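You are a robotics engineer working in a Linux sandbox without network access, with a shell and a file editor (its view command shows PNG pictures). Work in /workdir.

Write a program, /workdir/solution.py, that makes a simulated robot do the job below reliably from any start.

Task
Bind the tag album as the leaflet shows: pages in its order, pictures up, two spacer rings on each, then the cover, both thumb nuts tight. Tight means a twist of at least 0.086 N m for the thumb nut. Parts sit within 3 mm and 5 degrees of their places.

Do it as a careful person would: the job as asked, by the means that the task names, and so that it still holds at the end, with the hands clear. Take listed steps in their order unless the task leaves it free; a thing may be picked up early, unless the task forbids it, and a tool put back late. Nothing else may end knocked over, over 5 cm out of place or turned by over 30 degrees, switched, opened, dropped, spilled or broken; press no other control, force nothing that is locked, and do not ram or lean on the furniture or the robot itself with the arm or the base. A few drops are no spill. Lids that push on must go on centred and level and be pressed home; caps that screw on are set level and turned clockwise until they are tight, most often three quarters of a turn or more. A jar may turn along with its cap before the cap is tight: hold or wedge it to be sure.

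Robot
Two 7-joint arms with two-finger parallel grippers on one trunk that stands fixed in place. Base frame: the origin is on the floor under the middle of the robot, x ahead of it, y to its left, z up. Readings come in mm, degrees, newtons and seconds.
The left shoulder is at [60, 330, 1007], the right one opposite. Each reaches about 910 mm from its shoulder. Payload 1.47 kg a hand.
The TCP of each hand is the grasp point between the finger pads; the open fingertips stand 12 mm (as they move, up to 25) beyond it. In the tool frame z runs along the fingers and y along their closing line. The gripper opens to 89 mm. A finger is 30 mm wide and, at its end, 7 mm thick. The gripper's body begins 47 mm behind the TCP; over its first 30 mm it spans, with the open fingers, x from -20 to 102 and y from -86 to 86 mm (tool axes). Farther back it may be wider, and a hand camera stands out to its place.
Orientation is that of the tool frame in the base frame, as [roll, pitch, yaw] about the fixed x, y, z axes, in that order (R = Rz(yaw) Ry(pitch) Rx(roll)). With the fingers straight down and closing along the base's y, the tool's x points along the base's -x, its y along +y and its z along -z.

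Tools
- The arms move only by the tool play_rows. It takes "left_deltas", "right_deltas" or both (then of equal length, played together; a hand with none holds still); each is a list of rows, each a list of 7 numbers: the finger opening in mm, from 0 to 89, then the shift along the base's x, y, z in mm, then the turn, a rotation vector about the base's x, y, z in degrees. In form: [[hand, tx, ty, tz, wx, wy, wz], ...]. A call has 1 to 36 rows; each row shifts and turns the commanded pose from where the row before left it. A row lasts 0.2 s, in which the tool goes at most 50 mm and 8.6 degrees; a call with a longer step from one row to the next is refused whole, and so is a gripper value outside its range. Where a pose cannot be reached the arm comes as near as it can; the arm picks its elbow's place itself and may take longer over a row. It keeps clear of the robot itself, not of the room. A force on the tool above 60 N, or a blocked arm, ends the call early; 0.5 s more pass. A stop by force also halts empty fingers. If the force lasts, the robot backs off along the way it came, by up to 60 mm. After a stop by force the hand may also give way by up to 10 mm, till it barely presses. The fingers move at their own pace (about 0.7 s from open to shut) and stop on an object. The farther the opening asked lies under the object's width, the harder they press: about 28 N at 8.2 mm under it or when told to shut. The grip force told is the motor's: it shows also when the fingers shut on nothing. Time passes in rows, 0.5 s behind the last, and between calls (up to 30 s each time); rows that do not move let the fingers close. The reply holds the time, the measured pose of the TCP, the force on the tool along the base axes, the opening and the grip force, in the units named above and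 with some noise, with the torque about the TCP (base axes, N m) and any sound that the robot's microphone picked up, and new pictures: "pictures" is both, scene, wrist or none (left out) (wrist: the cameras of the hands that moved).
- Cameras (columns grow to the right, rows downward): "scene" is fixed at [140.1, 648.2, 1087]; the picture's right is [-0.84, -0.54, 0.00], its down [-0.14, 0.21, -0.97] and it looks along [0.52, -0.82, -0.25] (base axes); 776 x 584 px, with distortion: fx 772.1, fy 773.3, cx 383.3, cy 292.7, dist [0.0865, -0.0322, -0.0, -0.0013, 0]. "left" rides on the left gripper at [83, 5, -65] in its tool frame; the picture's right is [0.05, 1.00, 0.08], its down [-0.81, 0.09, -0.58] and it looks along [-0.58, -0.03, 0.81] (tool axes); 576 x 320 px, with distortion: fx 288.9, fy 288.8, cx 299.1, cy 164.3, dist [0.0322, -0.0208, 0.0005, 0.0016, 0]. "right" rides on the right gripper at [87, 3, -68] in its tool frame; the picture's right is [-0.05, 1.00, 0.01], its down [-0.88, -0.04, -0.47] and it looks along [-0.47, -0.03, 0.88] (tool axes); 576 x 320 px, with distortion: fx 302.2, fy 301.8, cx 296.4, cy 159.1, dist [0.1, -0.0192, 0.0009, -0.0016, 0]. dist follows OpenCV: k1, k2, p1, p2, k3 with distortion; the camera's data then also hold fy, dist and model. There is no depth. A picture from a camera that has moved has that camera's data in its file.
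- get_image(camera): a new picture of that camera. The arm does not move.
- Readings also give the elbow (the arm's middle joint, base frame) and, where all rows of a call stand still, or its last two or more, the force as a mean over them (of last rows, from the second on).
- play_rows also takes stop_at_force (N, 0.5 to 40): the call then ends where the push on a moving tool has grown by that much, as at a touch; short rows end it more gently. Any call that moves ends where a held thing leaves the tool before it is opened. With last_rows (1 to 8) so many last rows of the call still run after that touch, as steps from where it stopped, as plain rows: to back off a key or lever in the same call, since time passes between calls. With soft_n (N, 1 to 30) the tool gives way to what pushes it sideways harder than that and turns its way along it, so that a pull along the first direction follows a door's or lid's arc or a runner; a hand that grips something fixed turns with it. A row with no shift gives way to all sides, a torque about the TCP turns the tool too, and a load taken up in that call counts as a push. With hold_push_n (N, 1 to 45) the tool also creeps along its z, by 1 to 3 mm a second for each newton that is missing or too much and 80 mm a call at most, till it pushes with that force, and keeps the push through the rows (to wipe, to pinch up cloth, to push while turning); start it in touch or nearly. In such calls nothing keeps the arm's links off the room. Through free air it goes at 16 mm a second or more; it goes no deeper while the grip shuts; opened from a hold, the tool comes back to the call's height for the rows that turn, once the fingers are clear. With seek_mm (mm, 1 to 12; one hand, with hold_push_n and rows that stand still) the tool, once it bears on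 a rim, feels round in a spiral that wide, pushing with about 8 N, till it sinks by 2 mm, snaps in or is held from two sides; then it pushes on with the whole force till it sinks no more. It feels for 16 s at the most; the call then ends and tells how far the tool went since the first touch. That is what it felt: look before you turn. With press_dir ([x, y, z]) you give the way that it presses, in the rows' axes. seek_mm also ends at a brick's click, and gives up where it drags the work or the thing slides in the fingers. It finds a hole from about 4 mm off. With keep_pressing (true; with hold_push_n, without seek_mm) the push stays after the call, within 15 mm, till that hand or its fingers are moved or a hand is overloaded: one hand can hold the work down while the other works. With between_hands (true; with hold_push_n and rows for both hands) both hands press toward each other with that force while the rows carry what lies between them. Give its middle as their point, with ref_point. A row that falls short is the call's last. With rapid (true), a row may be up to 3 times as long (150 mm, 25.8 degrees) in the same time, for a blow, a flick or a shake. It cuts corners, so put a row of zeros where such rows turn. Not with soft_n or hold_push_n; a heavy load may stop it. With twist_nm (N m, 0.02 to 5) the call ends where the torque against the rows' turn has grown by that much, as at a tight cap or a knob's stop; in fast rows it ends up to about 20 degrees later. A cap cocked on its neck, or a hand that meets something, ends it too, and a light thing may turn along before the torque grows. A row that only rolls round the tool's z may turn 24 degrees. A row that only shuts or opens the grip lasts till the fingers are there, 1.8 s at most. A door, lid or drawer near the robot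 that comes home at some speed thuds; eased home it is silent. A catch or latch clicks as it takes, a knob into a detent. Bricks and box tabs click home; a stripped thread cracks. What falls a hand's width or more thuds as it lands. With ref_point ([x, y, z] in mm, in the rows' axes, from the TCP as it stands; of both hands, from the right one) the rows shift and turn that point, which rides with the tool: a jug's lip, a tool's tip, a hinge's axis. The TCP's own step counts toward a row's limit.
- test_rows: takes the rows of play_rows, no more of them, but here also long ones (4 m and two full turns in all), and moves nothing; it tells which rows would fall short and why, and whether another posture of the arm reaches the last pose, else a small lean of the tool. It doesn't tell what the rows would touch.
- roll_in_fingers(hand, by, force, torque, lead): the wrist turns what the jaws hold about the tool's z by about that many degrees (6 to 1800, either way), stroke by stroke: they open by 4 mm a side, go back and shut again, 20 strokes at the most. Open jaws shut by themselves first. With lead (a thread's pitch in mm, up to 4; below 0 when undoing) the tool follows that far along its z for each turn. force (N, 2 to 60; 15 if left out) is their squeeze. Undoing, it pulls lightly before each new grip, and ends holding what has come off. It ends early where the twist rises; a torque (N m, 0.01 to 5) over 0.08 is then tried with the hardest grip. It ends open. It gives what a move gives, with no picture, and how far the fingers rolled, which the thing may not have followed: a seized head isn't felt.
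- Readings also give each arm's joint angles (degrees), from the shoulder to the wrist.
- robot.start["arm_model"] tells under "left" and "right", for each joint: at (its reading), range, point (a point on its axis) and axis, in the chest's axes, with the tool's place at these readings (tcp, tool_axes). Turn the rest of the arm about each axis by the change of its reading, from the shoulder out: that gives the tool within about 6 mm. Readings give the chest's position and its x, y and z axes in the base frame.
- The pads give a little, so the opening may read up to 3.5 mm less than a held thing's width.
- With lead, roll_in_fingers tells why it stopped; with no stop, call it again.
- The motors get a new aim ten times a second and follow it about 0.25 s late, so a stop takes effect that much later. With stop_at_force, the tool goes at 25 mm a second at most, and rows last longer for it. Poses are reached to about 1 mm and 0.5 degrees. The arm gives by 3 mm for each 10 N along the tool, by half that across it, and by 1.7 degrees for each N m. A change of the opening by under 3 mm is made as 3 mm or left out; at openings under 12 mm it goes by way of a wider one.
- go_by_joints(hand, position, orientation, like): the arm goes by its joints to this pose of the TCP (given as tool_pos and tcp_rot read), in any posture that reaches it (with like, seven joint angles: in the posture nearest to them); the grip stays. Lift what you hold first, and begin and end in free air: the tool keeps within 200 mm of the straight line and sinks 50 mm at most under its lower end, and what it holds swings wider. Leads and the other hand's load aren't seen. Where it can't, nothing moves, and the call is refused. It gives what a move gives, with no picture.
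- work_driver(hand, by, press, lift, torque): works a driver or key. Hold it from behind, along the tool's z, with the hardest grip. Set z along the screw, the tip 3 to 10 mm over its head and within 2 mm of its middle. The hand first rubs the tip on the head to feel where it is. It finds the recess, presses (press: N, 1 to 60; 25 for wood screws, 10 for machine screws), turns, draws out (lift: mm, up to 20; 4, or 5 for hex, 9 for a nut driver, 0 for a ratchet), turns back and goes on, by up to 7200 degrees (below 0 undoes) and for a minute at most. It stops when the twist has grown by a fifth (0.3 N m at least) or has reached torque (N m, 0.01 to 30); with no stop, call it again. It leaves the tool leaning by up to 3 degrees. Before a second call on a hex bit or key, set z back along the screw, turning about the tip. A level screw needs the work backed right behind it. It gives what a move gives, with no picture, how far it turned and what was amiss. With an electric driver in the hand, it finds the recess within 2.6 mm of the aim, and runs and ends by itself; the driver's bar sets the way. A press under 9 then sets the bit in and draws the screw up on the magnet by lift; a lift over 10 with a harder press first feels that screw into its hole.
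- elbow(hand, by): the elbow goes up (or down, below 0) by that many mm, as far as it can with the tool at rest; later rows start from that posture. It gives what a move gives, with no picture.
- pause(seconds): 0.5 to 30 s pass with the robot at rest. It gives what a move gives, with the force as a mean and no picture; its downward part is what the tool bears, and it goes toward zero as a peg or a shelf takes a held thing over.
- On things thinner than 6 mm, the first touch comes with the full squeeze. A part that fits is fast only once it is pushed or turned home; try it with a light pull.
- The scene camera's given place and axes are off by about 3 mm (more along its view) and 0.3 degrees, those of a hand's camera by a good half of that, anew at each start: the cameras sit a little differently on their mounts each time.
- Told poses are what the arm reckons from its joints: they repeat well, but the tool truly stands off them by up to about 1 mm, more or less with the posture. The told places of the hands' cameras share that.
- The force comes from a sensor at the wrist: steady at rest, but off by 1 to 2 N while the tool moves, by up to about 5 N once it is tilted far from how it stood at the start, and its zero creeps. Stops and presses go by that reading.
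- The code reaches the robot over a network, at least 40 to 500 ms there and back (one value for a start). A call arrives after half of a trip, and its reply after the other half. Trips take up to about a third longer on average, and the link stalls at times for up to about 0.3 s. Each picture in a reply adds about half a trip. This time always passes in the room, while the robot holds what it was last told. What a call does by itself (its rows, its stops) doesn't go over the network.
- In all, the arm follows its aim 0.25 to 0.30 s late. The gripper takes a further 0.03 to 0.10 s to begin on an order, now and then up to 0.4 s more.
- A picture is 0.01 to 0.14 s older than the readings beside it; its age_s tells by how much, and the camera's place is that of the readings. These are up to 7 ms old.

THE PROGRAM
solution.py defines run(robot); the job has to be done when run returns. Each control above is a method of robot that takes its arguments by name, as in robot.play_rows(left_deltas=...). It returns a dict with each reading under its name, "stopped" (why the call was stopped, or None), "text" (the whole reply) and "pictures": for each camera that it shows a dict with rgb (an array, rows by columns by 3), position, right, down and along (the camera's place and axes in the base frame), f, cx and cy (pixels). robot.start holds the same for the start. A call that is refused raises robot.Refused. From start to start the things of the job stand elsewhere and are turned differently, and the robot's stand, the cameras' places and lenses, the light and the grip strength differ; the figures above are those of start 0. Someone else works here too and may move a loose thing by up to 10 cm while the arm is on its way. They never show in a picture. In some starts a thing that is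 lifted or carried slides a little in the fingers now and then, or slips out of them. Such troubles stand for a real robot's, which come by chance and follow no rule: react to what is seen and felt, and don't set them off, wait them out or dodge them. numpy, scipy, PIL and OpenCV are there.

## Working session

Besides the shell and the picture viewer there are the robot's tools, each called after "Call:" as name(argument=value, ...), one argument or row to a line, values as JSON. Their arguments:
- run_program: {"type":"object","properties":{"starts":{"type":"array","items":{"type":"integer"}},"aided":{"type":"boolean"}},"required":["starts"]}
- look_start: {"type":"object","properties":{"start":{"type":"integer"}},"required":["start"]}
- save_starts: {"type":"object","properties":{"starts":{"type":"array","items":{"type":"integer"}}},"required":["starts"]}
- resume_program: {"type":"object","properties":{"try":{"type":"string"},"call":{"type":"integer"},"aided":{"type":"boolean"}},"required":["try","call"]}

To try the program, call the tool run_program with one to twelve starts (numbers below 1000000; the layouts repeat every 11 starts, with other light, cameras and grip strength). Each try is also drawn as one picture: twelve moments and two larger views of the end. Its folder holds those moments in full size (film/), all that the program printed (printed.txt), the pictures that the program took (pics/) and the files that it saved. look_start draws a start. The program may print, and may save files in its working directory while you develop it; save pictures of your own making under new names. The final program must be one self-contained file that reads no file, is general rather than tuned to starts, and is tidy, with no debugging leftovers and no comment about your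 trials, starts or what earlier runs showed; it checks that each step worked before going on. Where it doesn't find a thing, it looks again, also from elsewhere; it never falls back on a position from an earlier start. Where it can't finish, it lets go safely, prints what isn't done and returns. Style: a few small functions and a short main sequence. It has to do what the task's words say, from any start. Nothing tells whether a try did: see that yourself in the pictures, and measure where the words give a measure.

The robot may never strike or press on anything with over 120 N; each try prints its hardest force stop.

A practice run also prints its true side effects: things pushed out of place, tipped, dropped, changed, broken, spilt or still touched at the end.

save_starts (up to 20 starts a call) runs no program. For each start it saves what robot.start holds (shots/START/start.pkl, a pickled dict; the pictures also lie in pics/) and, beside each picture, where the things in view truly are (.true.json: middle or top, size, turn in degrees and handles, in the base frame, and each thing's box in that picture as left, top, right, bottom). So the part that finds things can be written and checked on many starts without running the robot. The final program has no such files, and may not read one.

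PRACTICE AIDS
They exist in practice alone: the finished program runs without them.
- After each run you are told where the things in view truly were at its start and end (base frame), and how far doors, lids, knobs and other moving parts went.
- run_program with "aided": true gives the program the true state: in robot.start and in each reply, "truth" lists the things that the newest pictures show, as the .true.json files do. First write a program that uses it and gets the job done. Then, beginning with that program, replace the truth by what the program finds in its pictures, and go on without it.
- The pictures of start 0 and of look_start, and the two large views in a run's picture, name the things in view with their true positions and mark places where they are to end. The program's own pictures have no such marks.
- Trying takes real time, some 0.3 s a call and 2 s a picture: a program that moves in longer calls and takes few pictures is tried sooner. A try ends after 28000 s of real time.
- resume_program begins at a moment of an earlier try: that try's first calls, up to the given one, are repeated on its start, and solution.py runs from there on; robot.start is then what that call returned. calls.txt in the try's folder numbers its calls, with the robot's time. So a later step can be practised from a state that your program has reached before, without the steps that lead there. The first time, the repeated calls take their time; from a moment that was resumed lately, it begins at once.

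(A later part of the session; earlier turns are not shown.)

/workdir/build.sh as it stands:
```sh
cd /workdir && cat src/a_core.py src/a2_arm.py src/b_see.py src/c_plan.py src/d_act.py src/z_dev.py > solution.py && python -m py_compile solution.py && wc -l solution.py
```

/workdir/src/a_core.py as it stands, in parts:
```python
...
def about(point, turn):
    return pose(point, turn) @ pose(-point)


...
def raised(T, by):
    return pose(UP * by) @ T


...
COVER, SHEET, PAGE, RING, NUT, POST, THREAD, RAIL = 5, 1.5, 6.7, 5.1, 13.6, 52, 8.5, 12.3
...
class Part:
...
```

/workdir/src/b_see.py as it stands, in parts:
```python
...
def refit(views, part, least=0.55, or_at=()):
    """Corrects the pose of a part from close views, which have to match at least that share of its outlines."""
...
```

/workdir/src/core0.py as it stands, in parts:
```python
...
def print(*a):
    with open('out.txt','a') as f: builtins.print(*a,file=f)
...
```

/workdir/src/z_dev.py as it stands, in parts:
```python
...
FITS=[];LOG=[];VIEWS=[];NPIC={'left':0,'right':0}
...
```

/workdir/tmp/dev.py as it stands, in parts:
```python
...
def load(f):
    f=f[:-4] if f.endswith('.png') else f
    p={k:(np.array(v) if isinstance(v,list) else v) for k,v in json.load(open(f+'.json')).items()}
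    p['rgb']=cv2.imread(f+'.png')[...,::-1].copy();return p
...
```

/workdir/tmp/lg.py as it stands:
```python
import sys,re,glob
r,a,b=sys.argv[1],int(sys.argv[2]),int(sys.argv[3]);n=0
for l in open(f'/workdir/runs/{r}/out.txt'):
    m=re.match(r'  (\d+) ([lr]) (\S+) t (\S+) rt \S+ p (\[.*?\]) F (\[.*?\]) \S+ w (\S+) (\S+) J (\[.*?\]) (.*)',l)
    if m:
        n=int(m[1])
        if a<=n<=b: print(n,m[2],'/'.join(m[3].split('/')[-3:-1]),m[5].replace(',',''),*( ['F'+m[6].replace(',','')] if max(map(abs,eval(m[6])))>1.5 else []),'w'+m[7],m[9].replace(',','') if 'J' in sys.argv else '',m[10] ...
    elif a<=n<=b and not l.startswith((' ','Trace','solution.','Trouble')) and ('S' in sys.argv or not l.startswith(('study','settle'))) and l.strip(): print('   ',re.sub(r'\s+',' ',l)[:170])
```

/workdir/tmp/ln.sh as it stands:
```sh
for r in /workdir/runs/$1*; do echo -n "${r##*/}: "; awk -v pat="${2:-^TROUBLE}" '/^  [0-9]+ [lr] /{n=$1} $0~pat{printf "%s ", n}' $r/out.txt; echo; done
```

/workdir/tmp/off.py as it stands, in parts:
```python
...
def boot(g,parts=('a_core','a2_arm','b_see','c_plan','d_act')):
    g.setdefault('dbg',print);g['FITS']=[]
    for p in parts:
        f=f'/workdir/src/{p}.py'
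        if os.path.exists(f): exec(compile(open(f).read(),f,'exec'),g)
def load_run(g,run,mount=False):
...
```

Call:
resume_program(
  try="023_start31",
  call=393,
)

```text
start 31: the program ran to its end; ended at 1647 s after 307 calls; force stops 0; side effects: none; picture: runs/026_start31/film.png
truly, at the start (base frame, mm): blue page middle [652.0, -453.0, 762.0], turned -124.0 degrees; spacer ring middle [617.0, -238.0, 766.0], turned 96.0 degrees; spacer ring middle [611.0, -198.0, 766.0], turned 108.0 degrees; orange page middle [672.0, 105.0, 762.0], turned 91.0 degrees; spacer ring middle [605.0, -159.0, 766.0], turned 112.0 degrees; spacer ring middle [598.0, -119.0, 766.0], turned -76.0 degrees; purple page middle [844.0, 114.0, 762.0], turned -74.0 degrees; spacer ring middle [580.0, -284.0, 766.0], turned 100.0 degrees; spacer ring middle [574.0, -245.0, 766.0], turned 90.0 degrees; yellow page middle [570.0, -430.0, 762.0], turned 52.0 degrees; spacer ring middle [567.0, -205.0, 766.0], turned -89.0 degrees; spacer ring middle [561.0, -166.0, 766.0], turned -58.0 degrees; red page middle [758.0, 112.0, 762.0], turned -77.0 degrees; spacer ring middle [555.0, -127.0, 766.0], turned 86.0 degrees; spacer ring middle [548.0, -88.0, 766.0], turned -83.0 degrees; front cover middle [725.0, -497.0, 761.0], turned -114.0 degrees
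truly, at the end (base frame, mm): blue page middle [704.0, -137.0, 767.0], turned -94.0 degrees; spacer ring middle [690.0, -75.0, 768.0], turned 96.0 degrees; orange page middle [703.0, -137.0, 773.0], turned -94.0 degrees; spacer ring middle [690.0, -75.0, 774.0], turned -70.0 degrees; purple page middle [703.0, -137.0, 780.0], turned -94.0 degrees; spacer ring middle [690.0, -74.0, 781.0], turned 103.0 degrees; yellow page middle [703.0, -137.0, 787.0], turned -94.0 degrees; red page middle [702.0, -137.0, 794.0], turned -95.0 degrees; front cover middle [702.0, -137.0, 799.0], turned -96.0 degrees; thumb nut middle [725.0, -78.0, 809.0], turned -61.0 degrees; thumb nut middle [691.0, -75.0, 809.0], turned -29.0 degrees; page rest middle [649.0, -455.0, 753.0], turned -107.0 degrees; peg board middle [586.0, -182.0, 757.0], turned -81.0 degrees
The album is bound.
```

```bash
cd /workdir; python tmp/lg.py 026_start31 38 400 | grep  'EASE\|BOUND\|TIGHT\|THREAD\|front\|AGAIN\|ease_down/feel' | cut -c1-130; grep -a 'idle_twist\|resists' runs/026_start31/out.txt | sed 's/.*F \[[^]]*\] //' | awk '{printf "%s ", $1}'
```

```text
    stock 0.9844468565113197 746.0814639773566 {'front cover': array([ 703.17, -138.72, 798.87]), 'red page': array([ 701.64, -139
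    refit front cover 1.0 [0.64 0.42 3.09] [ 0.23 -3.07 0.15] [26, 27] [ 702.25 -139.25 799.35] 
    EASE front cover 1.5 
47 r ease_down/feel [708.7 -117.7 829.6] w9.6  STOP row
    refit front cover 1.0 [0.58 0.07 0.05] [ 0.2 -0.72 0.41] [28, 29] [ 702.19 -139.6 796.31] 
    BOUND front cover [ 0.11 -0.13 0.83] [ 0.2 -0.72 0.41] 
    refit front cover 1.0 [-0.1 0.13 0.03] [-0.99 0.27 -0.1 ] [34, 35] [ 702.09 -139.47 796.34] 
    THREAD nut (4.5, 0, 0) 2.8 
    THREAD nut 0 -0.6 
    refit front cover 1.0 [0.08 1.6 0.13] [ 0.73 0.35 -1.3 ] [40, 41] [ 702.17 -137.87 796.47] 
    TIGHT 32:0.11@15 33:0.14@14 34 
    BOUND nut [-0.76 0.57 -0.82] [-0. -0. -0.] 
    refit front cover 1.0 [-0.38 -0.65 -0.23] [-0.15 -0.18 -0.2 ] [48, 49] [ 701.8 -138.52 796.24] 
    THREAD nut (4.5, 0, 0) 3.5 
    THREAD nut 0 0.2 
    refit front cover 1.0 [0.4 1.1 0.61] [ 0.33 -0.06 -1.08] [54, 55] [ 702.2 -137.42 796.85] 
    TIGHT 1:0.18@50 27:0.15@31 28:0.13@3 29 
    BOUND nut [-1.12 1.4 -2.16] [-0. -0. 0.] 
0.01 -0.02 -0.03 -0.02 -0.01 0.01 -0.03 0.02 -0.02 -0.01 -0.05 0.0 -0.03 -0.01 -0.03 0.0 -0.03 0.0 -0.03 0.0 -0.03 0.0 -0.04 -0.01 -0.03 0.0 -0.04 -0.01 -0.04 -0.01 -0.04 0.0 -0.02 -0.01 -0.04 -0.01 -0.03 -0.02 -0.03 0.0 -0.03 -0.01 -0.04 0.03 -0.04 -0.01 -0.04 0.01 -0.04 -0.01 -0.04 -0.02 -0.04 0.01 -0.04 -0.01 -0.02 0.04 -0.03 0.03 -0.04 0.07 0.01 0.02 0.01 -0.13 -0.02 -0.06 0.03 -0.02 -0.04 -0.08 -0.01 0.0 -0.03 0.0 -0.02 0.02 -0.03 -0.01 -0.01 -0.01 -0.04 -0.02 -0.01 -0.02 -0.03 -0.02 -0.03 -0.02 -0.02 -0.01 -0.03 -0.02 -0.03 -0.01 -0.01 0.0 -0.02 -0.03 -0.03 -0.02 -0.03 -0.01 -0.03 -0.01 -0.02 -0.02 -0.03 -0.02 -0.03 -0.02 -0.04 -0.01 -0.03 0.01 -0.02 0.0 -0.03 0.0 -0.02 0.0 -0.01 0.06 0.01 -0.02 
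```

```bash
cd /workdir && tail -1 runs/026_start31/out.txt; for s in 27 29 30; do grep -a '^refit front' runs/023_start$s/out.txt | tail -1 | sed 's/.*\] \[/[/'; grep -a '^stock' runs/023_start$s/out.txt | tail -5 | sed "s/.*'front cover': array(\(\[[^]]*\]\).*/\1/" | tr '\n' ' '; echo; done; python tmp/lg.py 023_start29 484 499 | cut -c1-110; cat tmp/t44.py
```

```text
real 4667.3992755413055 cpu 14.449801716
[732.99 -85.8  799.16]
[729.97, -84.42, 799.82] [729.5 , -83.57, 799.42] [729.07, -83.28, 799.88] [728.6 , -82.66, 799.54] [730.4 , -82.13, 799.68] 
[721.16  81.98 791.95]
[720.07,  81.76, 793.09] [718.99,  81.97, 792.78] [718.36,  82.08, 793.08] [718.43,  82.1 , 793.68] [718.3 ,  82.3 , 793.22] 
[716.22 103.66 798.38]
[715.  , 103.4 , 798.43] [714.45, 103.36, 798.82] [714.45, 103.36, 798.82] [714.44, 103.31, 798.52] [714.33, 103.2 , 798.75] 
484 l reach/feel [741.5 144.5 834.6] w25.2  
485 l tighten/grasp [741.4 144.7 835.2] w16.8  
486 r tighten/hold_album [520.1 -479.8 1007.3] w0.0  
487 r hold_album/press [717.0 48.5 835.2] w0.0  
488 r hold_album/press [717.1 48.5 829.8] w0.0  
489 r hold_album/press [718.1 48.6 824.8] F[-0.8 0.7 5.8] w0.0  
490 r hold_album/press [717.5 48.6 824.8] F[0.3 0.6 5.8] w0.0  
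491 r hold_album/press [717.4 48.7 824.8] F[0.1 0.4 5.9] w0.0  
492 l tighten/stroke [741.5 143.8 835.1] F[-2.1 1.1 6.2] w16.8  
493 l tighten/idle_twist [741.7 145.5 826.3] F[-0.4 0.9 4.0] w23.6  
    TIGHT 1 
    TROUBLE the nut is not in the hand 
    <run_path>.Trouble: the nut is not in the hand 
494 l let_go/release [741.6 145.5 826.5] w32.8  
495 l release/rise [741.3 145.2 839.0] w32.8  
496 l release/rise [741.1 145.8 853.4] w32.8  
497 r let_go/release [716.0 49.1 824.8] F[-1.5 0.2 5.6] w10.0  
498 r release/rise [715.2 48.3 833.8] w10.0  
499 r release/rise [715.6 48.3 861.1] w10.0  
import sys,re;sys.path.insert(0,'tmp')
from off import *
import warnings;warnings.simplefilter('ignore')
boot(globals());dbg=lambda *a:0
for run in sorted(glob.glob('/workdir/runs/'+sys.argv[1]+'*')):
    arms,V=load_run(globals(),run,True);F=pickle.load(open(f'{run}/fits.pkl','rb'))
    B=[f for f in F if f[0]=='back cover'][0];C=[f for f in F if f[0]=='front cover' and 'on_posts' in V[f[4][0]].tag]
    if not C: continue
    s,T=C[-1][1:3];out=[]
    for n,_,N,m,js in F:
        if js[0]>=C[-1][4][0] and 'on_posts' in V[js[0]].tag:
            look=Part('front cover',T,s).looks+[(oblong(-79.2,79.2,55.3,COVER)*s,None)]
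            T,mm,_=fit([V[j] for j in js],look[:1],T,(3,3,.5,0,0,3),(9,5,3,2,1.5))
            o=inv(B[2])@T;out.append(f'{n[0]}({o[0,3]:.1f},{o[1,3]:.1f},{azimuth(o[:3,0]):.1f}°)'+(f'z{(inv(T)@N)[2,3]-(COVER+NUT/2)*s:.1f}/{m:.2f}' if n=='nut' else '')+('?' if mm<.8 else ''))
    print(run[-2:],*out)
```

```bash
cd /workdir && cat > tmp/t64.py <<'E'
import sys,re;sys.path.insert(0,'tmp')
from off import *
from multiprocessing import Pool
cv2.setNumThreads(1)
dbg=lambda *a:None
boot(globals())
def go(r):
    run=r[5:];arms,V=load_run(globals(),run,True);F=pickle.load(open(r+'/fits.pkl','rb'));out=[]
    z0=np.median([f[2][2,3] for f in F if f[0]=='back cover'])
    for n,s,T,m,js in F:
        if 'on_posts' in V[js[0]].tag and n!='nut' and m>.55:
            p=Part(n,T,s);rise=(POST-THREAD)*s-(T[2,3]-z0)
            c=raised(T,rise)@about(p.hole,(0,0 if p.round else -np.degrees(rise/140),0))
            refit([V[j] for j in js],p,0,[c]);out.append((run,n,js,round(m,2),round(FITS[-1][3],2),(p.pose-T)[:3,3]))
    return out
O=sum(Pool(2).map(go,sorted(glob.glob('runs/02[123]*')),1),[]);print(len(O))
for o in O:
    if abs(o[-1]).max()>1.5: print(*o)
E
OMP_NUM_THREADS=1 python tmp/t64.py; sh build.sh
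```

```text
437
023_start47 blue page [41, 42] 0.56 1.0 [-1.47 11.52 12.51]
023_start47 blue page [71, 72] 0.58 1.0 [-1.85 10.24  9.61]
1393 solution.py
```

Call:
run_program(
  starts=[33,34,35,36,37,38,39,40,41,42,43,26],
)

```text
start 33: the program ran to its end; ended at 2668 s after 1225 calls; force stops 0; side effects: none; picture: runs/027_start33/film.png
truly, at the start (base frame, mm): blue page middle [751.0, 69.0, 758.0], turned 53.0 degrees; spacer ring middle [580.0, -154.0, 761.0], turned 109.0 degrees; spacer ring middle [582.0, -116.0, 761.0], turned -96.0 degrees; orange page middle [632.0, -461.0, 758.0], turned 87.0 degrees; spacer ring middle [583.0, -76.0, 761.0], turned 71.0 degrees; spacer ring middle [585.0, -37.0, 761.0], turned -75.0 degrees; purple page middle [726.0, -460.0, 758.0], turned -86.0 degrees; spacer ring middle [535.0, -192.0, 761.0], turned 76.0 degrees; spacer ring middle [537.0, -154.0, 761.0], turned 96.0 degrees; yellow page middle [677.0, 128.0, 758.0], turned 39.0 degrees; spacer ring middle [538.0, -114.0, 761.0], turned -86.0 degrees; spacer ring middle [540.0, -74.0, 761.0], turned 106.0 degrees; red page middle [616.0, 174.0, 758.0], turned 41.0 degrees; spacer ring middle [541.0, -35.0, 761.0], turned -104.0 degrees; spacer ring middle [542.0, 3.0, 761.0], turned 94.0 degrees; front cover middle [808.0, -458.0, 757.0], turned -90.0 degrees
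truly, at the end (base frame, mm): blue page middle [712.0, -157.0, 763.0], turned -96.0 degrees; orange page middle [712.0, -157.0, 770.0], turned -96.0 degrees; purple page middle [713.0, -157.0, 777.0], turned -96.0 degrees; yellow page middle [713.0, -157.0, 784.0], turned -95.0 degrees; red page middle [711.0, -157.0, 790.0], turned -97.0 degrees; spacer ring middle [736.0, -97.0, 792.0], turned -94.0 degrees; front cover middle [665.0, -270.0, 754.0], turned 173.0 degrees; thumb nut middle [736.0, -96.0, 807.0], turned -38.0 degrees; page rest middle [720.0, -468.0, 749.0], turned -87.0 degrees
Trouble: no purple page is in sight
Trouble: no purple page is in sight
Trouble: the front cover is not in the hand
Trouble: the nut is not in the hand
Trouble: the nut is not on the posts
Trouble: the nut is not on the posts
Trouble: the nut is not on the posts
Trouble: the nut is not on the posts
Trouble: the right arm was stopped on its way
Not done: nut

start 34: the program ran to its end; ended at 1417 s after 614 calls; force stops 0; side effects: none; picture: runs/027_start34/film.png
truly, at the start (base frame, mm): blue page middle [576.0, 296.0, 753.0], turned 97.0 degrees; spacer ring middle [636.0, -55.0, 756.0], turned 117.0 degrees; spacer ring middle [629.0, -15.0, 756.0], turned -49.0 degrees; orange page middle [576.0, -280.0, 753.0], turned -84.0 degrees; spacer ring middle [621.0, 23.0, 756.0], turned -89.0 degrees; spacer ring middle [614.0, 61.0, 756.0], turned -88.0 degrees; purple page middle [674.0, 313.0, 753.0], turned 90.0 degrees; spacer ring middle [601.0, -104.0, 756.0], turned 119.0 degrees; spacer ring middle [594.0, -63.0, 756.0], turned 92.0 degrees; yellow page middle [755.0, 315.0, 753.0], turned 88.0 degrees; spacer ring middle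 [584.0, -25.0, 756.0], turned 125.0 degrees; spacer ring middle [577.0, 13.0, 756.0], turned 111.0 degrees; red page middle [668.0, -309.0, 753.0], turned -76.0 degrees; spacer ring middle [570.0, 53.0, 756.0], turned 92.0 degrees; spacer ring middle [563.0, 91.0, 756.0], turned -74.0 degrees; front cover middle [757.0, -290.0, 752.0], turned -84.0 degrees
truly, at the end (base frame, mm): blue page middle [717.0, 26.0, 762.0], turned -91.0 degrees; orange page middle [716.0, 26.0, 769.0], turned -92.0 degrees; spacer ring middle [699.0, 93.0, 770.0], turned -101.0 degrees; purple page middle [716.0, 26.0, 776.0], turned -92.0 degrees; spacer ring middle [700.0, 93.0, 778.0], turned 108.0 degrees; yellow page middle [716.0, 26.0, 784.0], turned -93.0 degrees; spacer ring middle [700.0, 93.0, 785.0], turned 112.0 degrees; red page middle [716.0, 26.0, 791.0], turned -93.0 degrees; front cover middle [715.0, 26.0, 797.0], turned -93.0 degrees; thumb nut middle [737.0, 92.0, 808.0], turned 180.0 degrees; thumb nut middle [699.0, 93.0, 808.0], turned 113.0 degrees; page rest middle [664.0, 299.0, 743.0], turned -87.0 degrees; page rest middle [669.0, -292.0, 743.0], turned -87.0 degrees
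The album is bound.

start 35: the program ran to its end; ended at 1934 s after 879 calls; force stops 0; side effects: none; picture: runs/027_start35/film.png
truly, at the start (base frame, mm): blue page middle [686.0, 324.0, 749.0], turned -71.0 degrees; spacer ring middle [620.0, 33.0, 753.0], turned 89.0 degrees; spacer ring middle [628.0, 72.0, 753.0], turned 83.0 degrees; orange page middle [655.0, -257.0, 749.0], turned -93.0 degrees; spacer ring middle [636.0, 112.0, 753.0], turned -86.0 degrees; spacer ring middle [645.0, 151.0, 753.0], turned 60.0 degrees; purple page middle [775.0, 360.0, 749.0], turned 108.0 degrees; spacer ring middle [565.0, 4.0, 753.0], turned 92.0 degrees; spacer ring middle [573.0, 43.0, 753.0], turned -82.0 degrees; yellow page middle [866.0, 392.0, 749.0], turned 128.0 degrees; spacer ring middle [582.0, 82.0, 753.0], turned -101.0 degrees; spacer ring middle [590.0, 122.0, 753.0], turned 60.0 degrees; red page middle [553.0, -246.0, 749.0], turned 72.0 degrees; spacer ring middle [599.0, 161.0, 753.0], turned 84.0 degrees; spacer ring middle [607.0, 201.0, 753.0], turned 63.0 degrees; front cover middle [752.0, -250.0, 748.0], turned -83.0 degrees
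truly, at the end (base frame, mm): blue page middle [737.0, 44.0, 753.0], turned -95.0 degrees; spacer ring middle [725.0, 105.0, 760.0], turned -155.0 degrees; orange page middle [737.0, 44.0, 760.0], turned -95.0 degrees; spacer ring middle [725.0, 104.0, 754.0], turned -90.0 degrees; purple page middle [737.0, 44.0, 766.0], turned -95.0 degrees; spacer ring middle [566.0, 5.0, 753.0], turned 91.0 degrees; yellow page middle [738.0, 44.0, 773.0], turned -94.0 degrees; red page middle [739.0, 44.0, 779.0], turned -94.0 degrees; spacer ring middle [725.0, 105.0, 767.0], turned 88.0 degrees; spacer ring middle [725.0, 105.0, 773.0], turned 60.0 degrees; front cover middle [738.0, 44.0, 785.0], turned -95.0 degrees; thumb nut middle [759.0, 102.0, 793.0], turned 15.0 degrees; thumb nut middle [726.0, 104.0, 794.0], turned 102.0 degrees; page rest middle [653.0, -262.0, 739.0], turned -94.0 degrees; page rest middle [779.0, 351.0, 739.0], turned -71.0 degrees
Trouble: the nut is not in the hand
The album is bound.

start 36: the program ran to its end; ended at 1698 s after 745 calls; force stops 0; side effects: none; picture: runs/027_start36/film.png
truly, at the start (base frame, mm): blue page middle [601.0, 383.0, 760.0], turned 113.0 degrees; spacer ring middle [614.0, 54.0, 764.0], turned 71.0 degrees; spacer ring middle [620.0, 94.0, 764.0], turned -107.0 degrees; orange page middle [676.0, 420.0, 760.0], turned -60.0 degrees; spacer ring middle [625.0, 134.0, 764.0], turned -117.0 degrees; spacer ring middle [633.0, 173.0, 764.0], turned 82.0 degrees; purple page middle [706.0, -220.0, 760.0], turned 103.0 degrees; spacer ring middle [568.0, 20.0, 764.0], turned -110.0 degrees; spacer ring middle [572.0, 61.0, 764.0], turned -113.0 degrees; yellow page middle [795.0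, -199.0, 760.0], turned -92.0 degrees; spacer ring middle [578.0, 100.0, 764.0], turned 90.0 degrees; spacer ring middle [584.0, 140.0, 764.0], turned 83.0 degrees; red page middle [751.0, 445.0, 760.0], turned -65.0 degrees; spacer ring middle [593.0, 180.0, 764.0], turned -80.0 degrees; spacer ring middle [599.0, 220.0, 764.0], turned -108.0 degrees; front cover middle [886.0, -201.0, 759.0], turned -92.0 degrees
truly, at the end (base frame, mm): blue page middle [738.0, 98.0, 770.0], turned -78.0 degrees; orange page middle [739.0, 98.0, 777.0], turned -77.0 degrees; spacer ring middle [704.0, 160.0, 771.0], turned -118.0 degrees; purple page middle [738.0, 98.0, 785.0], turned -78.0 degrees; yellow page middle [738.0, 98.0, 792.0], turned -77.0 degrees; spacer ring middle [705.0, 160.0, 793.0], turned 91.0 degrees; red page middle [739.0, 98.0, 800.0], turned -77.0 degrees; spacer ring middle [705.0, 160.0, 786.0], turned -76.0 degrees; spacer ring middle [705.0, 160.0, 778.0], turned -112.0 degrees; front cover middle [737.0, 98.0, 806.0], turned -78.0 degrees; thumb nut middle [705.0, 160.0, 816.0], turned -53.0 degrees; thumb nut middle [743.0, 168.0, 816.0], turned -180.0 degrees; page rest middle [689.0, 405.0, 751.0], turned -65.0 degrees
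The album is bound.

start 37: the program ran to its end; ended at 1578 s after 687 calls; force stops 0; side effects: none; picture: runs/027_start37/film.png
truly, at the start (base frame, mm): blue page middle [761.0, 217.0, 745.0], turned -83.0 degrees; spacer ring middle [609.0, -104.0, 749.0], turned -108.0 degrees; spacer ring middle [618.0, -67.0, 749.0], turned 96.0 degrees; orange page middle [605.0, -278.0, 745.0], turned 92.0 degrees; spacer ring middle [626.0, -29.0, 749.0], turned -108.0 degrees; spacer ring middle [634.0, 7.0, 749.0], turned 90.0 degrees; purple page middle [690.0, -305.0, 745.0], turned 93.0 degrees; spacer ring middle [558.0, -132.0, 749.0], turned 89.0 degrees; spacer ring middle [567.0, -94.0, 749.0], turned -111.0 degrees; yellow page middle [665.0, 236.0, 745.0], turned 100.0 degrees; spacer ring middle [576.0, -57.0, 749.0], turned -90.0 degrees; spacer ring middle [584.0, -19.0, 749.0], turned -84.0 degrees; red page middle [580.0, 261.0, 745.0], turned 87.0 degrees; spacer ring middle [594.0, 18.0, 749.0], turned -97.0 degrees; spacer ring middle [602.0, 56.0, 749.0], turned 67.0 degrees; front cover middle [786.0, -364.0, 744.0], turned -125.0 degrees
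truly, at the end (base frame, mm): blue page middle [732.0, -71.0, 751.0], turned -88.0 degrees; spacer ring middle [712.0, -9.0, 759.0], turned -161.0 degrees; orange page middle [732.0, -72.0, 758.0], turned -88.0 degrees; spacer ring middle [712.0, -10.0, 752.0], turned -111.0 degrees; purple page middle [732.0, -71.0, 765.0], turned -88.0 degrees; spacer ring middle [713.0, -9.0, 779.0], turned 86.0 degrees; yellow page middle [732.0, -71.0, 771.0], turned -88.0 degrees; spacer ring middle [712.0, -9.0, 773.0], turned -90.0 degrees; red page middle [733.0, -71.0, 778.0], turned -88.0 degrees; spacer ring middle [712.0, -9.0, 766.0], turned -101.0 degrees; front cover middle [732.0, -71.0, 784.0], turned -89.0 degrees; thumb nut middle [712.0, -9.0, 794.0], turned -63.0 degrees; thumb nut middle [748.0, -8.0, 794.0], turned 56.0 degrees; page rest middle [688.0, -312.0, 736.0], turned -106.0 degrees; page rest middle [668.0, 233.0, 736.0], turned -102.0 degrees
The album is bound.

start 38: the program ran to its end; ended at 2408 s after 998 calls; force stops 0; side effects: none; picture: runs/027_start38/film.png
truly, at the start (base frame, mm): blue page middle [562.0, -367.0, 758.0], turned 70.0 degrees; spacer ring middle [617.0, -138.0, 762.0], turned 84.0 degrees; spacer ring middle [619.0, -96.0, 762.0], turned -100.0 degrees; orange page middle [817.0, 201.0, 758.0], turned 82.0 degrees; spacer ring middle [619.0, -51.0, 762.0], turned 103.0 degrees; spacer ring middle [620.0, -10.0, 762.0], turned 73.0 degrees; purple page middle [753.0, -387.0, 758.0], turned 70.0 degrees; spacer ring middle [575.0, -180.0, 762.0], turned -84.0 degrees; spacer ring middle [575.0, -137.0, 762.0], turned 94.0 degrees; yellow page middle [716.0, 188.0, 758.0], turned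 99.0 degrees; spacer ring middle [578.0, -93.0, 762.0], turned -102.0 degrees; spacer ring middle [579.0, -51.0, 762.0], turned 99.0 degrees; red page middle [621.0, 184.0, 758.0], turned 97.0 degrees; spacer ring middle [581.0, -9.0, 762.0], turned -82.0 degrees; spacer ring middle [581.0, 35.0, 762.0], turned -100.0 degrees; front cover middle [658.0, -397.0, 757.0], turned -106.0 degrees
truly, at the end (base frame, mm): blue page middle [728.0, -84.0, 767.0], turned -79.0 degrees; spacer ring middle [698.0, -24.0, 776.0], turned 87.0 degrees; orange page middle [728.0, -84.0, 774.0], turned -80.0 degrees; spacer ring middle [698.0, -23.0, 768.0], turned 120.0 degrees; purple page middle [728.0, -84.0, 782.0], turned -79.0 degrees; yellow page middle [728.0, -84.0, 789.0], turned -79.0 degrees; red page middle [729.0, -84.0, 796.0], turned -78.0 degrees; spacer ring middle [698.0, -24.0, 783.0], turned -55.0 degrees; spacer ring middle [697.0, -24.0, 790.0], turned -101.0 degrees; front cover middle [728.0, -84.0, 802.0], turned -79.0 degrees; thumb nut middle [697.0, -24.0, 812.0], turned -13.0 degrees; thumb nut middle [734.0, -17.0, 812.0], turned 67.0 degrees; page rest middle [655.0, -399.0, 748.0], turned -98.0 degrees; page rest middle [699.0, 180.0, 748.0], turned -80.0 degrees
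Trouble: the purple page is not in the hand
Trouble: the nut is not in the hand
Trouble: the nut is not in the hand
The album is bound.

start 39: the program ran to its end; ended at 1540 s after 670 calls; force stops 0; side effects: none; picture: runs/027_start39/film.png
truly, at the start (base frame, mm): blue page middle [687.0, 297.0, 760.0], turned 42.0 degrees; spacer ring middle [614.0, -126.0, 762.0], turned 67.0 degrees; spacer ring middle [623.0, -87.0, 762.0], turned -95.0 degrees; orange page middle [680.0, -339.0, 760.0], turned 99.0 degrees; spacer ring middle [632.0, -47.0, 762.0], turned -99.0 degrees; spacer ring middle [641.0, -6.0, 762.0], turned 76.0 degrees; purple page middle [614.0, 337.0, 760.0], turned -128.0 degrees; spacer ring middle [563.0, -159.0, 762.0], turned -97.0 degrees; spacer ring middle [573.0, -117.0, 762.0], turned 93.0 degrees; yellow page middle [767.0, 252.0, 760.0], turned -122.0 degrees; spacer ring middle [582.0, -78.0, 762.0], turned 68.0 degrees; spacer ring middle [591.0, -37.0, 762.0], turned -120.0 degrees; red page middle [593.0, -311.0, 760.0], turned -92.0 degrees; spacer ring middle [600.0, 3.0, 762.0], turned 59.0 degrees; spacer ring middle [608.0, 43.0, 762.0], turned 82.0 degrees; front cover middle [756.0, -391.0, 759.0], turned -105.0 degrees
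truly, at the end (base frame, mm): blue page middle [733.0, -19.0, 765.0], turned -90.0 degrees; orange page middle [732.0, -19.0, 772.0], turned -90.0 degrees; purple page middle [732.0, -19.0, 778.0], turned -90.0 degrees; yellow page middle [733.0, -19.0, 785.0], turned -90.0 degrees; red page middle [733.0, -19.0, 792.0], turned -89.0 degrees; front cover middle [733.0, -19.0, 798.0], turned -90.0 degrees; thumb nut middle [751.0, 43.0, 808.0], turned 52.0 degrees; thumb nut middle [715.0, 43.0, 808.0], turned 79.0 degrees; page rest middle [681.0, -339.0, 750.0], turned -102.0 degrees; page rest middle [683.0, 290.0, 750.0], turned -120.0 degrees
The album is bound.

start 40: the program ran to its end; ended at 1885 s after 762 calls; force stops 0; side effects: none; picture: runs/027_start40/film.png
truly, at the start (base frame, mm): blue page middle [657.0, -167.0, 757.0], turned 81.0 degrees; spacer ring middle [587.0, 50.0, 760.0], turned 80.0 degrees; spacer ring middle [593.0, 88.0, 760.0], turned 88.0 degrees; orange page middle [748.0, 365.0, 757.0], turned 78.0 degrees; spacer ring middle [598.0, 127.0, 760.0], turned 75.0 degrees; spacer ring middle [601.0, 165.0, 760.0], turned 87.0 degrees; purple page middle [656.0, 369.0, 757.0], turned 84.0 degrees; spacer ring middle [541.0, 16.0, 760.0], turned 79.0 degrees; spacer ring middle [545.0, 55.0, 760.0], turned -84.0 degrees; yellow page middle [573.0, 369.0, 757.0], turned 78.0 degrees; spacer ring middle [550.0, 93.0, 760.0], turned -81.0 degrees; spacer ring middle [556.0, 133.0, 760.0], turned 78.0 degrees; red page middle [574.0, -160.0, 757.0], turned 79.0 degrees; spacer ring middle [561.0, 171.0, 760.0], turned -99.0 degrees; spacer ring middle [566.0, 210.0, 760.0], turned 80.0 degrees;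 front cover middle [736.0, -173.0, 756.0], turned -110.0 degrees
truly, at the end (base frame, mm): blue page middle [722.0, 82.0, 762.0], turned -91.0 degrees; orange page middle [722.0, 82.0, 769.0], turned -91.0 degrees; purple page middle [721.0, 83.0, 776.0], turned -92.0 degrees; yellow page middle [721.0, 83.0, 783.0], turned -92.0 degrees; red page middle [721.0, 82.0, 790.0], turned -92.0 degrees; spacer ring middle [741.0, 145.0, 784.0], turned 74.0 degrees; front cover middle [720.0, 82.0, 796.0], turned -93.0 degrees; thumb nut middle [705.0, 146.0, 806.0], turned 155.0 degrees; thumb nut middle [741.0, 145.0, 806.0], turned 158.0 degrees; page rest middle [660.0, 362.0, 748.0], turned -89.0 degrees; page rest middle [660.0, -174.0, 748.0], turned -94.0 degrees
The album is bound.

start 41: the program ran to its end; ended at 2067 s after 792 calls; force stops 0; side effects: none; picture: runs/027_start41/film.png
truly, at the start (base frame, mm): blue page middle [672.0, -186.0, 761.0], turned -76.0 degrees; spacer ring middle [598.0, -13.0, 766.0], turned 98.0 degrees; spacer ring middle [594.0, 22.0, 766.0], turned -93.0 degrees; orange page middle [673.0, 367.0, 761.0], turned 88.0 degrees; spacer ring middle [589.0, 60.0, 766.0], turned 113.0 degrees; spacer ring middle [584.0, 97.0, 766.0], turned 117.0 degrees; purple page middle [548.0, 388.0, 761.0], turned 102.0 degrees; spacer ring middle [558.0, -57.0, 766.0], turned 90.0 degrees; spacer ring middle [554.0, -19.0, 766.0], turned 108.0 degrees; yellow page middle [583.0, -224.0, 761.0], turned 109.0 degrees; spacer ring middle [548.0, 16.0, 766.0], turned 76.0 degrees; spacer ring middle [544.0, 55.0, 766.0], turned -71.0 degrees; red page middle [761.0, 375.0, 761.0], turned -96.0 degrees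; spacer ring middle [539.0, 92.0, 766.0], turned -69.0 degrees; spacer ring middle [534.0, 129.0, 766.0], turned 91.0 degrees; front cover middle [792.0, -162.0, 760.0], turned 91.0 degrees
truly, at the end (base frame, mm): blue page middle [718.0, 105.0, 767.0], turned -84.0 degrees; orange page middle [718.0, 104.0, 774.0], turned -83.0 degrees; purple page middle [718.0, 104.0, 781.0], turned -83.0 degrees; yellow page middle [718.0, 104.0, 789.0], turned -83.0 degrees; red page middle [719.0, 104.0, 796.0], turned -83.0 degrees; front cover middle [717.0, 104.0, 802.0], turned -85.0 degrees; thumb nut middle [692.0, 166.0, 812.0], turned 119.0 degrees; thumb nut middle [729.0, 170.0, 812.0], turned 74.0 degrees; page rest middle [657.0, 365.0, 752.0], turned -102.0 degrees; page rest middle [699.0, -193.0, 752.0], turned -73.0 degrees
Trouble: the front cover is not in the hand
Trouble: the nut is not in the hand
The album is bound.

start 42: the program ran to its end; ended at 1526 s after 717 calls; force stops 0; side effects: none; picture: runs/027_start42/film.png
truly, at the start (base frame, mm): blue page middle [652.0, -453.0, 762.0], turned -124.0 degrees; spacer ring middle [617.0, -238.0, 766.0], turned 96.0 degrees; spacer ring middle [611.0, -198.0, 766.0], turned 108.0 degrees; orange page middle [672.0, 105.0, 762.0], turned 91.0 degrees; spacer ring middle [605.0, -159.0, 766.0], turned 112.0 degrees; spacer ring middle [598.0, -119.0, 766.0], turned -76.0 degrees; purple page middle [844.0, 114.0, 762.0], turned -74.0 degrees; spacer ring middle [580.0, -284.0, 766.0], turned 100.0 degrees; spacer ring middle [574.0, -245.0, 766.0], turned 90.0 degrees; yellow page middle [570.0, -430.0, 762.0], turned 52.0 degrees; spacer ring middle [567.0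, -205.0, 766.0], turned -89.0 degrees; spacer ring middle [561.0, -166.0, 766.0], turned -58.0 degrees; red page middle [758.0, 112.0, 762.0], turned -77.0 degrees; spacer ring middle [555.0, -127.0, 766.0], turned 86.0 degrees; spacer ring middle [548.0, -88.0, 766.0], turned -83.0 degrees; front cover middle [725.0, -497.0, 761.0], turned -114.0 degrees
truly, at the end (base frame, mm): blue page middle [701.0, -139.0, 767.0], turned -95.0 degrees; orange page middle [701.0, -138.0, 773.0], turned -95.0 degrees; purple page middle [701.0, -139.0, 780.0], turned -94.0 degrees; yellow page middle [701.0, -138.0, 787.0], turned -94.0 degrees; red page middle [701.0, -138.0, 793.0], turned -94.0 degrees; front cover middle [701.0, -138.0, 799.0], turned -95.0 degrees; thumb nut middle [723.0, -79.0, 809.0], turned -24.0 degrees; thumb nut middle [688.0, -76.0, 809.0], turned -24.0 degrees; page rest middle [649.0, -455.0, 753.0], turned -107.0 degrees; peg board middle [586.0, -182.0, 757.0], turned -81.0 degrees
Trouble: the nut is not in the hand
The album is bound.

start 43: the program ran to its end; ended at 1606 s after 755 calls; force stops 0; side effects: none; picture: runs/027_start43/film.png
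truly, at the start (base frame, mm): blue page middle [589.0, 358.0, 750.0], turned 121.0 degrees; spacer ring middle [654.0, -15.0, 754.0], turned -92.0 degrees; spacer ring middle [647.0, 27.0, 754.0], turned 120.0 degrees; orange page middle [748.0, -181.0, 750.0], turned 108.0 degrees; spacer ring middle [639.0, 69.0, 754.0], turned -57.0 degrees; spacer ring middle [632.0, 112.0, 754.0], turned 88.0 degrees; purple page middle [753.0, 419.0, 750.0], turned 103.0 degrees; spacer ring middle [616.0, -65.0, 754.0], turned -84.0 degrees; spacer ring middle [609.0, -23.0, 754.0], turned 80.0 degrees; yellow page middle [653.0, -195.0, 750.0], turned 102.0 degrees; spacer ring middle [602.0, 20.0, 754.0], turned -73.0 degrees; spacer ring middle [595.0, 62.0, 754.0], turned 91.0 degrees; red page middle [667.0, 386.0, 750.0], turned 110.0 degrees; spacer ring middle [587.0, 105.0, 754.0], turned -68.0 degrees; spacer ring middle [580.0, 147.0, 754.0], turned 97.0 degrees; front cover middle [836.0, -137.0, 749.0], turned -64.0 degrees
truly, at the end (base frame, mm): blue page middle [728.0, 88.0, 756.0], turned -84.0 degrees; spacer ring middle [702.0, 149.0, 764.0], turned -109.0 degrees; orange page middle [728.0, 87.0, 763.0], turned -83.0 degrees; spacer ring middle [702.0, 149.0, 757.0], turned -63.0 degrees; purple page middle [727.0, 87.0, 770.0], turned -84.0 degrees; spacer ring middle [702.0, 149.0, 778.0], turned 65.0 degrees; yellow page middle [728.0, 87.0, 777.0], turned -84.0 degrees; spacer ring middle [702.0, 149.0, 771.0], turned 25.0 degrees; red page middle [729.0, 87.0, 784.0], turned -83.0 degrees; front cover middle [727.0, 88.0, 790.0], turned -84.0 degrees; thumb nut middle [702.0, 149.0, 800.0], turned -150.0 degrees; thumb nut middle [739.0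, 153.0, 800.0], turned -30.0 degrees; page rest middle [672.0, 383.0, 741.0], turned -71.0 degrees
The album is bound.

start 26: the program ran to its end; ended at 1597 s after 732 calls; force stops 0; side effects: none; picture: runs/027_start26/film.png
truly, at the start (base frame, mm): blue page middle [761.0, 217.0, 745.0], turned -83.0 degrees; spacer ring middle [609.0, -104.0, 749.0], turned -108.0 degrees; spacer ring middle [618.0, -67.0, 749.0], turned 96.0 degrees; orange page middle [605.0, -278.0, 745.0], turned 92.0 degrees; spacer ring middle [626.0, -29.0, 749.0], turned -108.0 degrees; spacer ring middle [634.0, 7.0, 749.0], turned 90.0 degrees; purple page middle [690.0, -305.0, 745.0], turned 93.0 degrees; spacer ring middle [558.0, -132.0, 749.0], turned 89.0 degrees; spacer ring middle [567.0, -94.0, 749.0], turned -111.0 degrees; yellow page middle [665.0, 236.0, 745.0], turned 100.0 degrees; spacer ring middle [576.0, -57.0, 749.0], turned -90.0 degrees; spacer ring middle [584.0, -19.0, 749.0], turned -84.0 degrees; red page middle [580.0, 261.0, 745.0], turned 87.0 degrees; spacer ring middle [594.0, 18.0, 749.0], turned -97.0 degrees; spacer ring middle [602.0, 56.0, 749.0], turned 67.0 degrees; front cover middle [786.0, -364.0, 744.0], turned -125.0 degrees
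truly, at the end (base frame, mm): blue page middle [732.0, -72.0, 751.0], turned -88.0 degrees; spacer ring middle [712.0, -9.0, 759.0], turned -158.0 degrees; orange page middle [732.0, -71.0, 758.0], turned -88.0 degrees; spacer ring middle [712.0, -9.0, 752.0], turned -159.0 degrees; purple page middle [732.0, -71.0, 764.0], turned -88.0 degrees; yellow page middle [732.0, -71.0, 771.0], turned -88.0 degrees; spacer ring middle [711.0, -10.0, 772.0], turned -134.0 degrees; red page middle [733.0, -71.0, 778.0], turned -87.0 degrees; spacer ring middle [712.0, -9.0, 766.0], turned -16.0 degrees; front cover middle [731.0, -71.0, 784.0], turned -89.0 degrees; thumb nut middle [712.0, -10.0, 794.0], turned -109.0 degrees; thumb nut middle [748.0, -8.0, 794.0], turned 114.0 degrees; page rest middle [686.0, -311.0, 736.0], turned -106.0 degrees; page rest middle [668.0, 233.0, 736.0], turned -102.0 degrees
The album is bound.
```

```bash
cd /workdir; grep -a '^plan ring\|^BOUND ring\|EASE\|^stock' runs/027_start35/out.txt | cut -c1-50 | sed 's/  */ /g' | tr '\n' '|'; echo; sh tmp/ln.sh 027_start33 '^TROUBLE|^BOUND front|^BOUND nut|EASE'; for r in runs/027*; do echo -n "${r##*t}: E$(grep -ac EASE $r/out.txt) A$(grep -ac AGAIN $r/out.txt) "; done
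```

```text
stock 0.9508359515724759 734.2552736677483 {'back |plan ring [712. -86. 741.] left 0.4 [0. 0. 0.4 0|EASE ring 1.5|EASE ring 2|BOUND ring [ 0.62 0.5 -4.27] [-0. -0. -0.]|plan ring [637. 111. 750.] left 0.0 [0. 0. 0. 0.] |BOUND ring [0.34 0.46 0.22] [-0. 0. -0.]|plan ring [645. 151. 750.] left 0.1 [0. 0. 0.1 0|BOUND ring [-0.22 0.67 -0.07] [ 0. 0. -0.]|plan ring [628. 72. 750.] left 0.1 [0. 0. 0.1 0|BOUND ring [ 0.04 -0.22 0.38] [ 0. 0. -0.]|plan ring [621. 33. 753.] left 0.1 [0. 0. 0.1 0|BOUND ring [-0.44 0.39 -0.44] [0. 0. 0.]|plan ring [599. 161. 750.] left 0.0 [0. 0. 0. 0.] |BOUND ring [-0.49 -0.4 -0.4 ] [-0. -0. 0.]|plan ring [590. 122. 750.] left 0.1 [0. 0. 0.1 0|BOUND ring [-0.47 0.54 -0.66] [ 0. -0. 0.]|plan ring [606. 200. 750.] left 0.0 [0. 0. 0. 0.] |BOUND ring [-0.43 -0.07 -0.66] [-0. -0. 0.]|plan ring [582. 82. 753.] left 0.1 [0. 0. 0.1 0|BOUND ring [ 0.15 -0.22 -0.25] [ 0. -0. -0.]|plan ring [574. 43. 753.] left 0.0 [0. 0. 0. 0.] |BOUND ring [ 0.23 -0.22 0.38] [-0. 0. -0.]|stock 0.9508359515724759 734.2552736677483 {'front|
027_start33: 179 212 480 535 660 674 798 963 1040 1183 1220 
26: E1 A0 33: E0 A9 34: E0 A0 35: E2 A8 36: E0 A0 37: E0 A3 38: E2 A3 39: E0 A2 40: E0 A0 41: E1 A0 42: E0 A0 43: E1 A0 
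```

```bash
cd /workdir && grep -a '^stock' runs/027_start35/out.txt | sed 's/.*} //'; n=$(sh tmp/ln.sh 027_start35 '^plan ring' | awk '{print $2}'); python tmp/lg.py 027_start35 $n $((n+45)) | grep -v 'rise\|look\|settle\|park' | cut -c1-120 | head -30; grep -a '^read_nut' runs/027_start35/out.txt | cut -c1-70
```

```text
11 [array([ 734.54, -180.14,  758.26])]
1 [array([855.7 , 124.12, 746.26])]
    refit blue page 1.0 [-0.14 0.99 0.24] [-0.84 -0. -0.05] [41, 42] [739.25 45.84 751.57] 
    BOUND blue page [0.98 0.14 0.25] [-0.84 -0. -0.05] 
    plan ring [712. -86. 741.] left 0.4 [0. 0. 0.4 0. ] G [ 0. 0. 25.] [20. 0.] -45 post [27. 54. 16.] [63. 51. 24.] gap
    refit ring 0.79 [-0. -0.49 1.67] [0. 0. 0.] [43, 44] [711.58 -86.37 742.82] 
92 l reach/feel [711.5 -86.8 766.5] w24.2  
93 l take/grasp [711.7 -86.9 767.9] F[-0.5 -0.3 2.1] w16.0  
94 l fetch/take [711.3 -86.5 783.2] w16.0  
    refit blue page 1.0 [-0.73 -0.41 -0.26] [ 0.25 -0.09 0.01] [45, 46] [738.52 45.43 751.3 ] 
    posts 0.622565117435179 [-0.24 -0.11 -0.02] [742.09 104.79 795.87] 86.74135724775498 [0.05 0.1 ] 
102 l probe/feel [756.6 104.2 805.7] F[-0.7 0.2 2.0] w15.6  STOP row
    THREAD ring 0 -9.2 
    lower 22.02230050314415 20.02230050314415 [ 0.23 3.02 28.03] 
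103 l lower_home/feel [757.5 103.9 805.7] w15.6  STOP row
104 l lower_home/release [757.6 103.9 805.7] w24.6  
    refit ring 0.54 [-1.22 -0.17 35.02] [-0. -0. -0.] [47, 48] [757.73 103.58 787.61] 
    refit ring 0.5 [ 0.14 0.63 -2.98] [-0. -0. -0.] [49, 50] [759.09 104.38 749.61] 
    refit ring 0.51 [-0.76 0.87 33.95] [-0. -0. -0.] [51, 52] [758.2 104.61 786.54] 
113 l on_posts/ease_down [736.2 15.5 852.0] w9.4  
    EASE ring 1.5 
117 l ease_down/feel [760.3 103.9 785.6] w9.4  
    refit ring 0.48 [-0.5 0.71 -3. ] [-0. -0. -0.] [53, 54] [758.45 104.46 749.59] 
    refit ring 0.48 [ 0.31 0.62 -2.44] [-0. -0. -0.] [55, 56] [759.26 104.37 750.16] 
    refit ring 0.52 [ 0.15 0.69 33.61] [-0. -0. -0.] [57, 58] [759.11 104.44 786.2 ] 
126 l on_posts/ease_down [736.3 14.6 851.5] w9.8  
    EASE ring 2 
read_nut [ 734.24 -180.8   755.21] [0. 0. 1.] -0.23525285590198752
read_nut [553.56 -70.31 738.82] [0. 0. 1.] -0.21019255820147298
read_nut [553.15 -70.47 737.96] [0. 0. 1.] -0.21404040768256125
read_nut [856.24 123.86 742.3 ] [ 0. -0. -1.] -0.5052577319243109
read_nut [691.2  330.57 744.69] [ 0.  0. -1.] 0.4754701868904868
read_nut [688.36 325.28 741.48] [1.   0.08 0.  ] -0.007437987544784328
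read_nut [687.7  325.18 741.91] [-0.03  1.    0.  ] -0.003814784395518
read_nut [690.74 328.86 739.27] [0. 0. 1.] -0.23986071122807223
```

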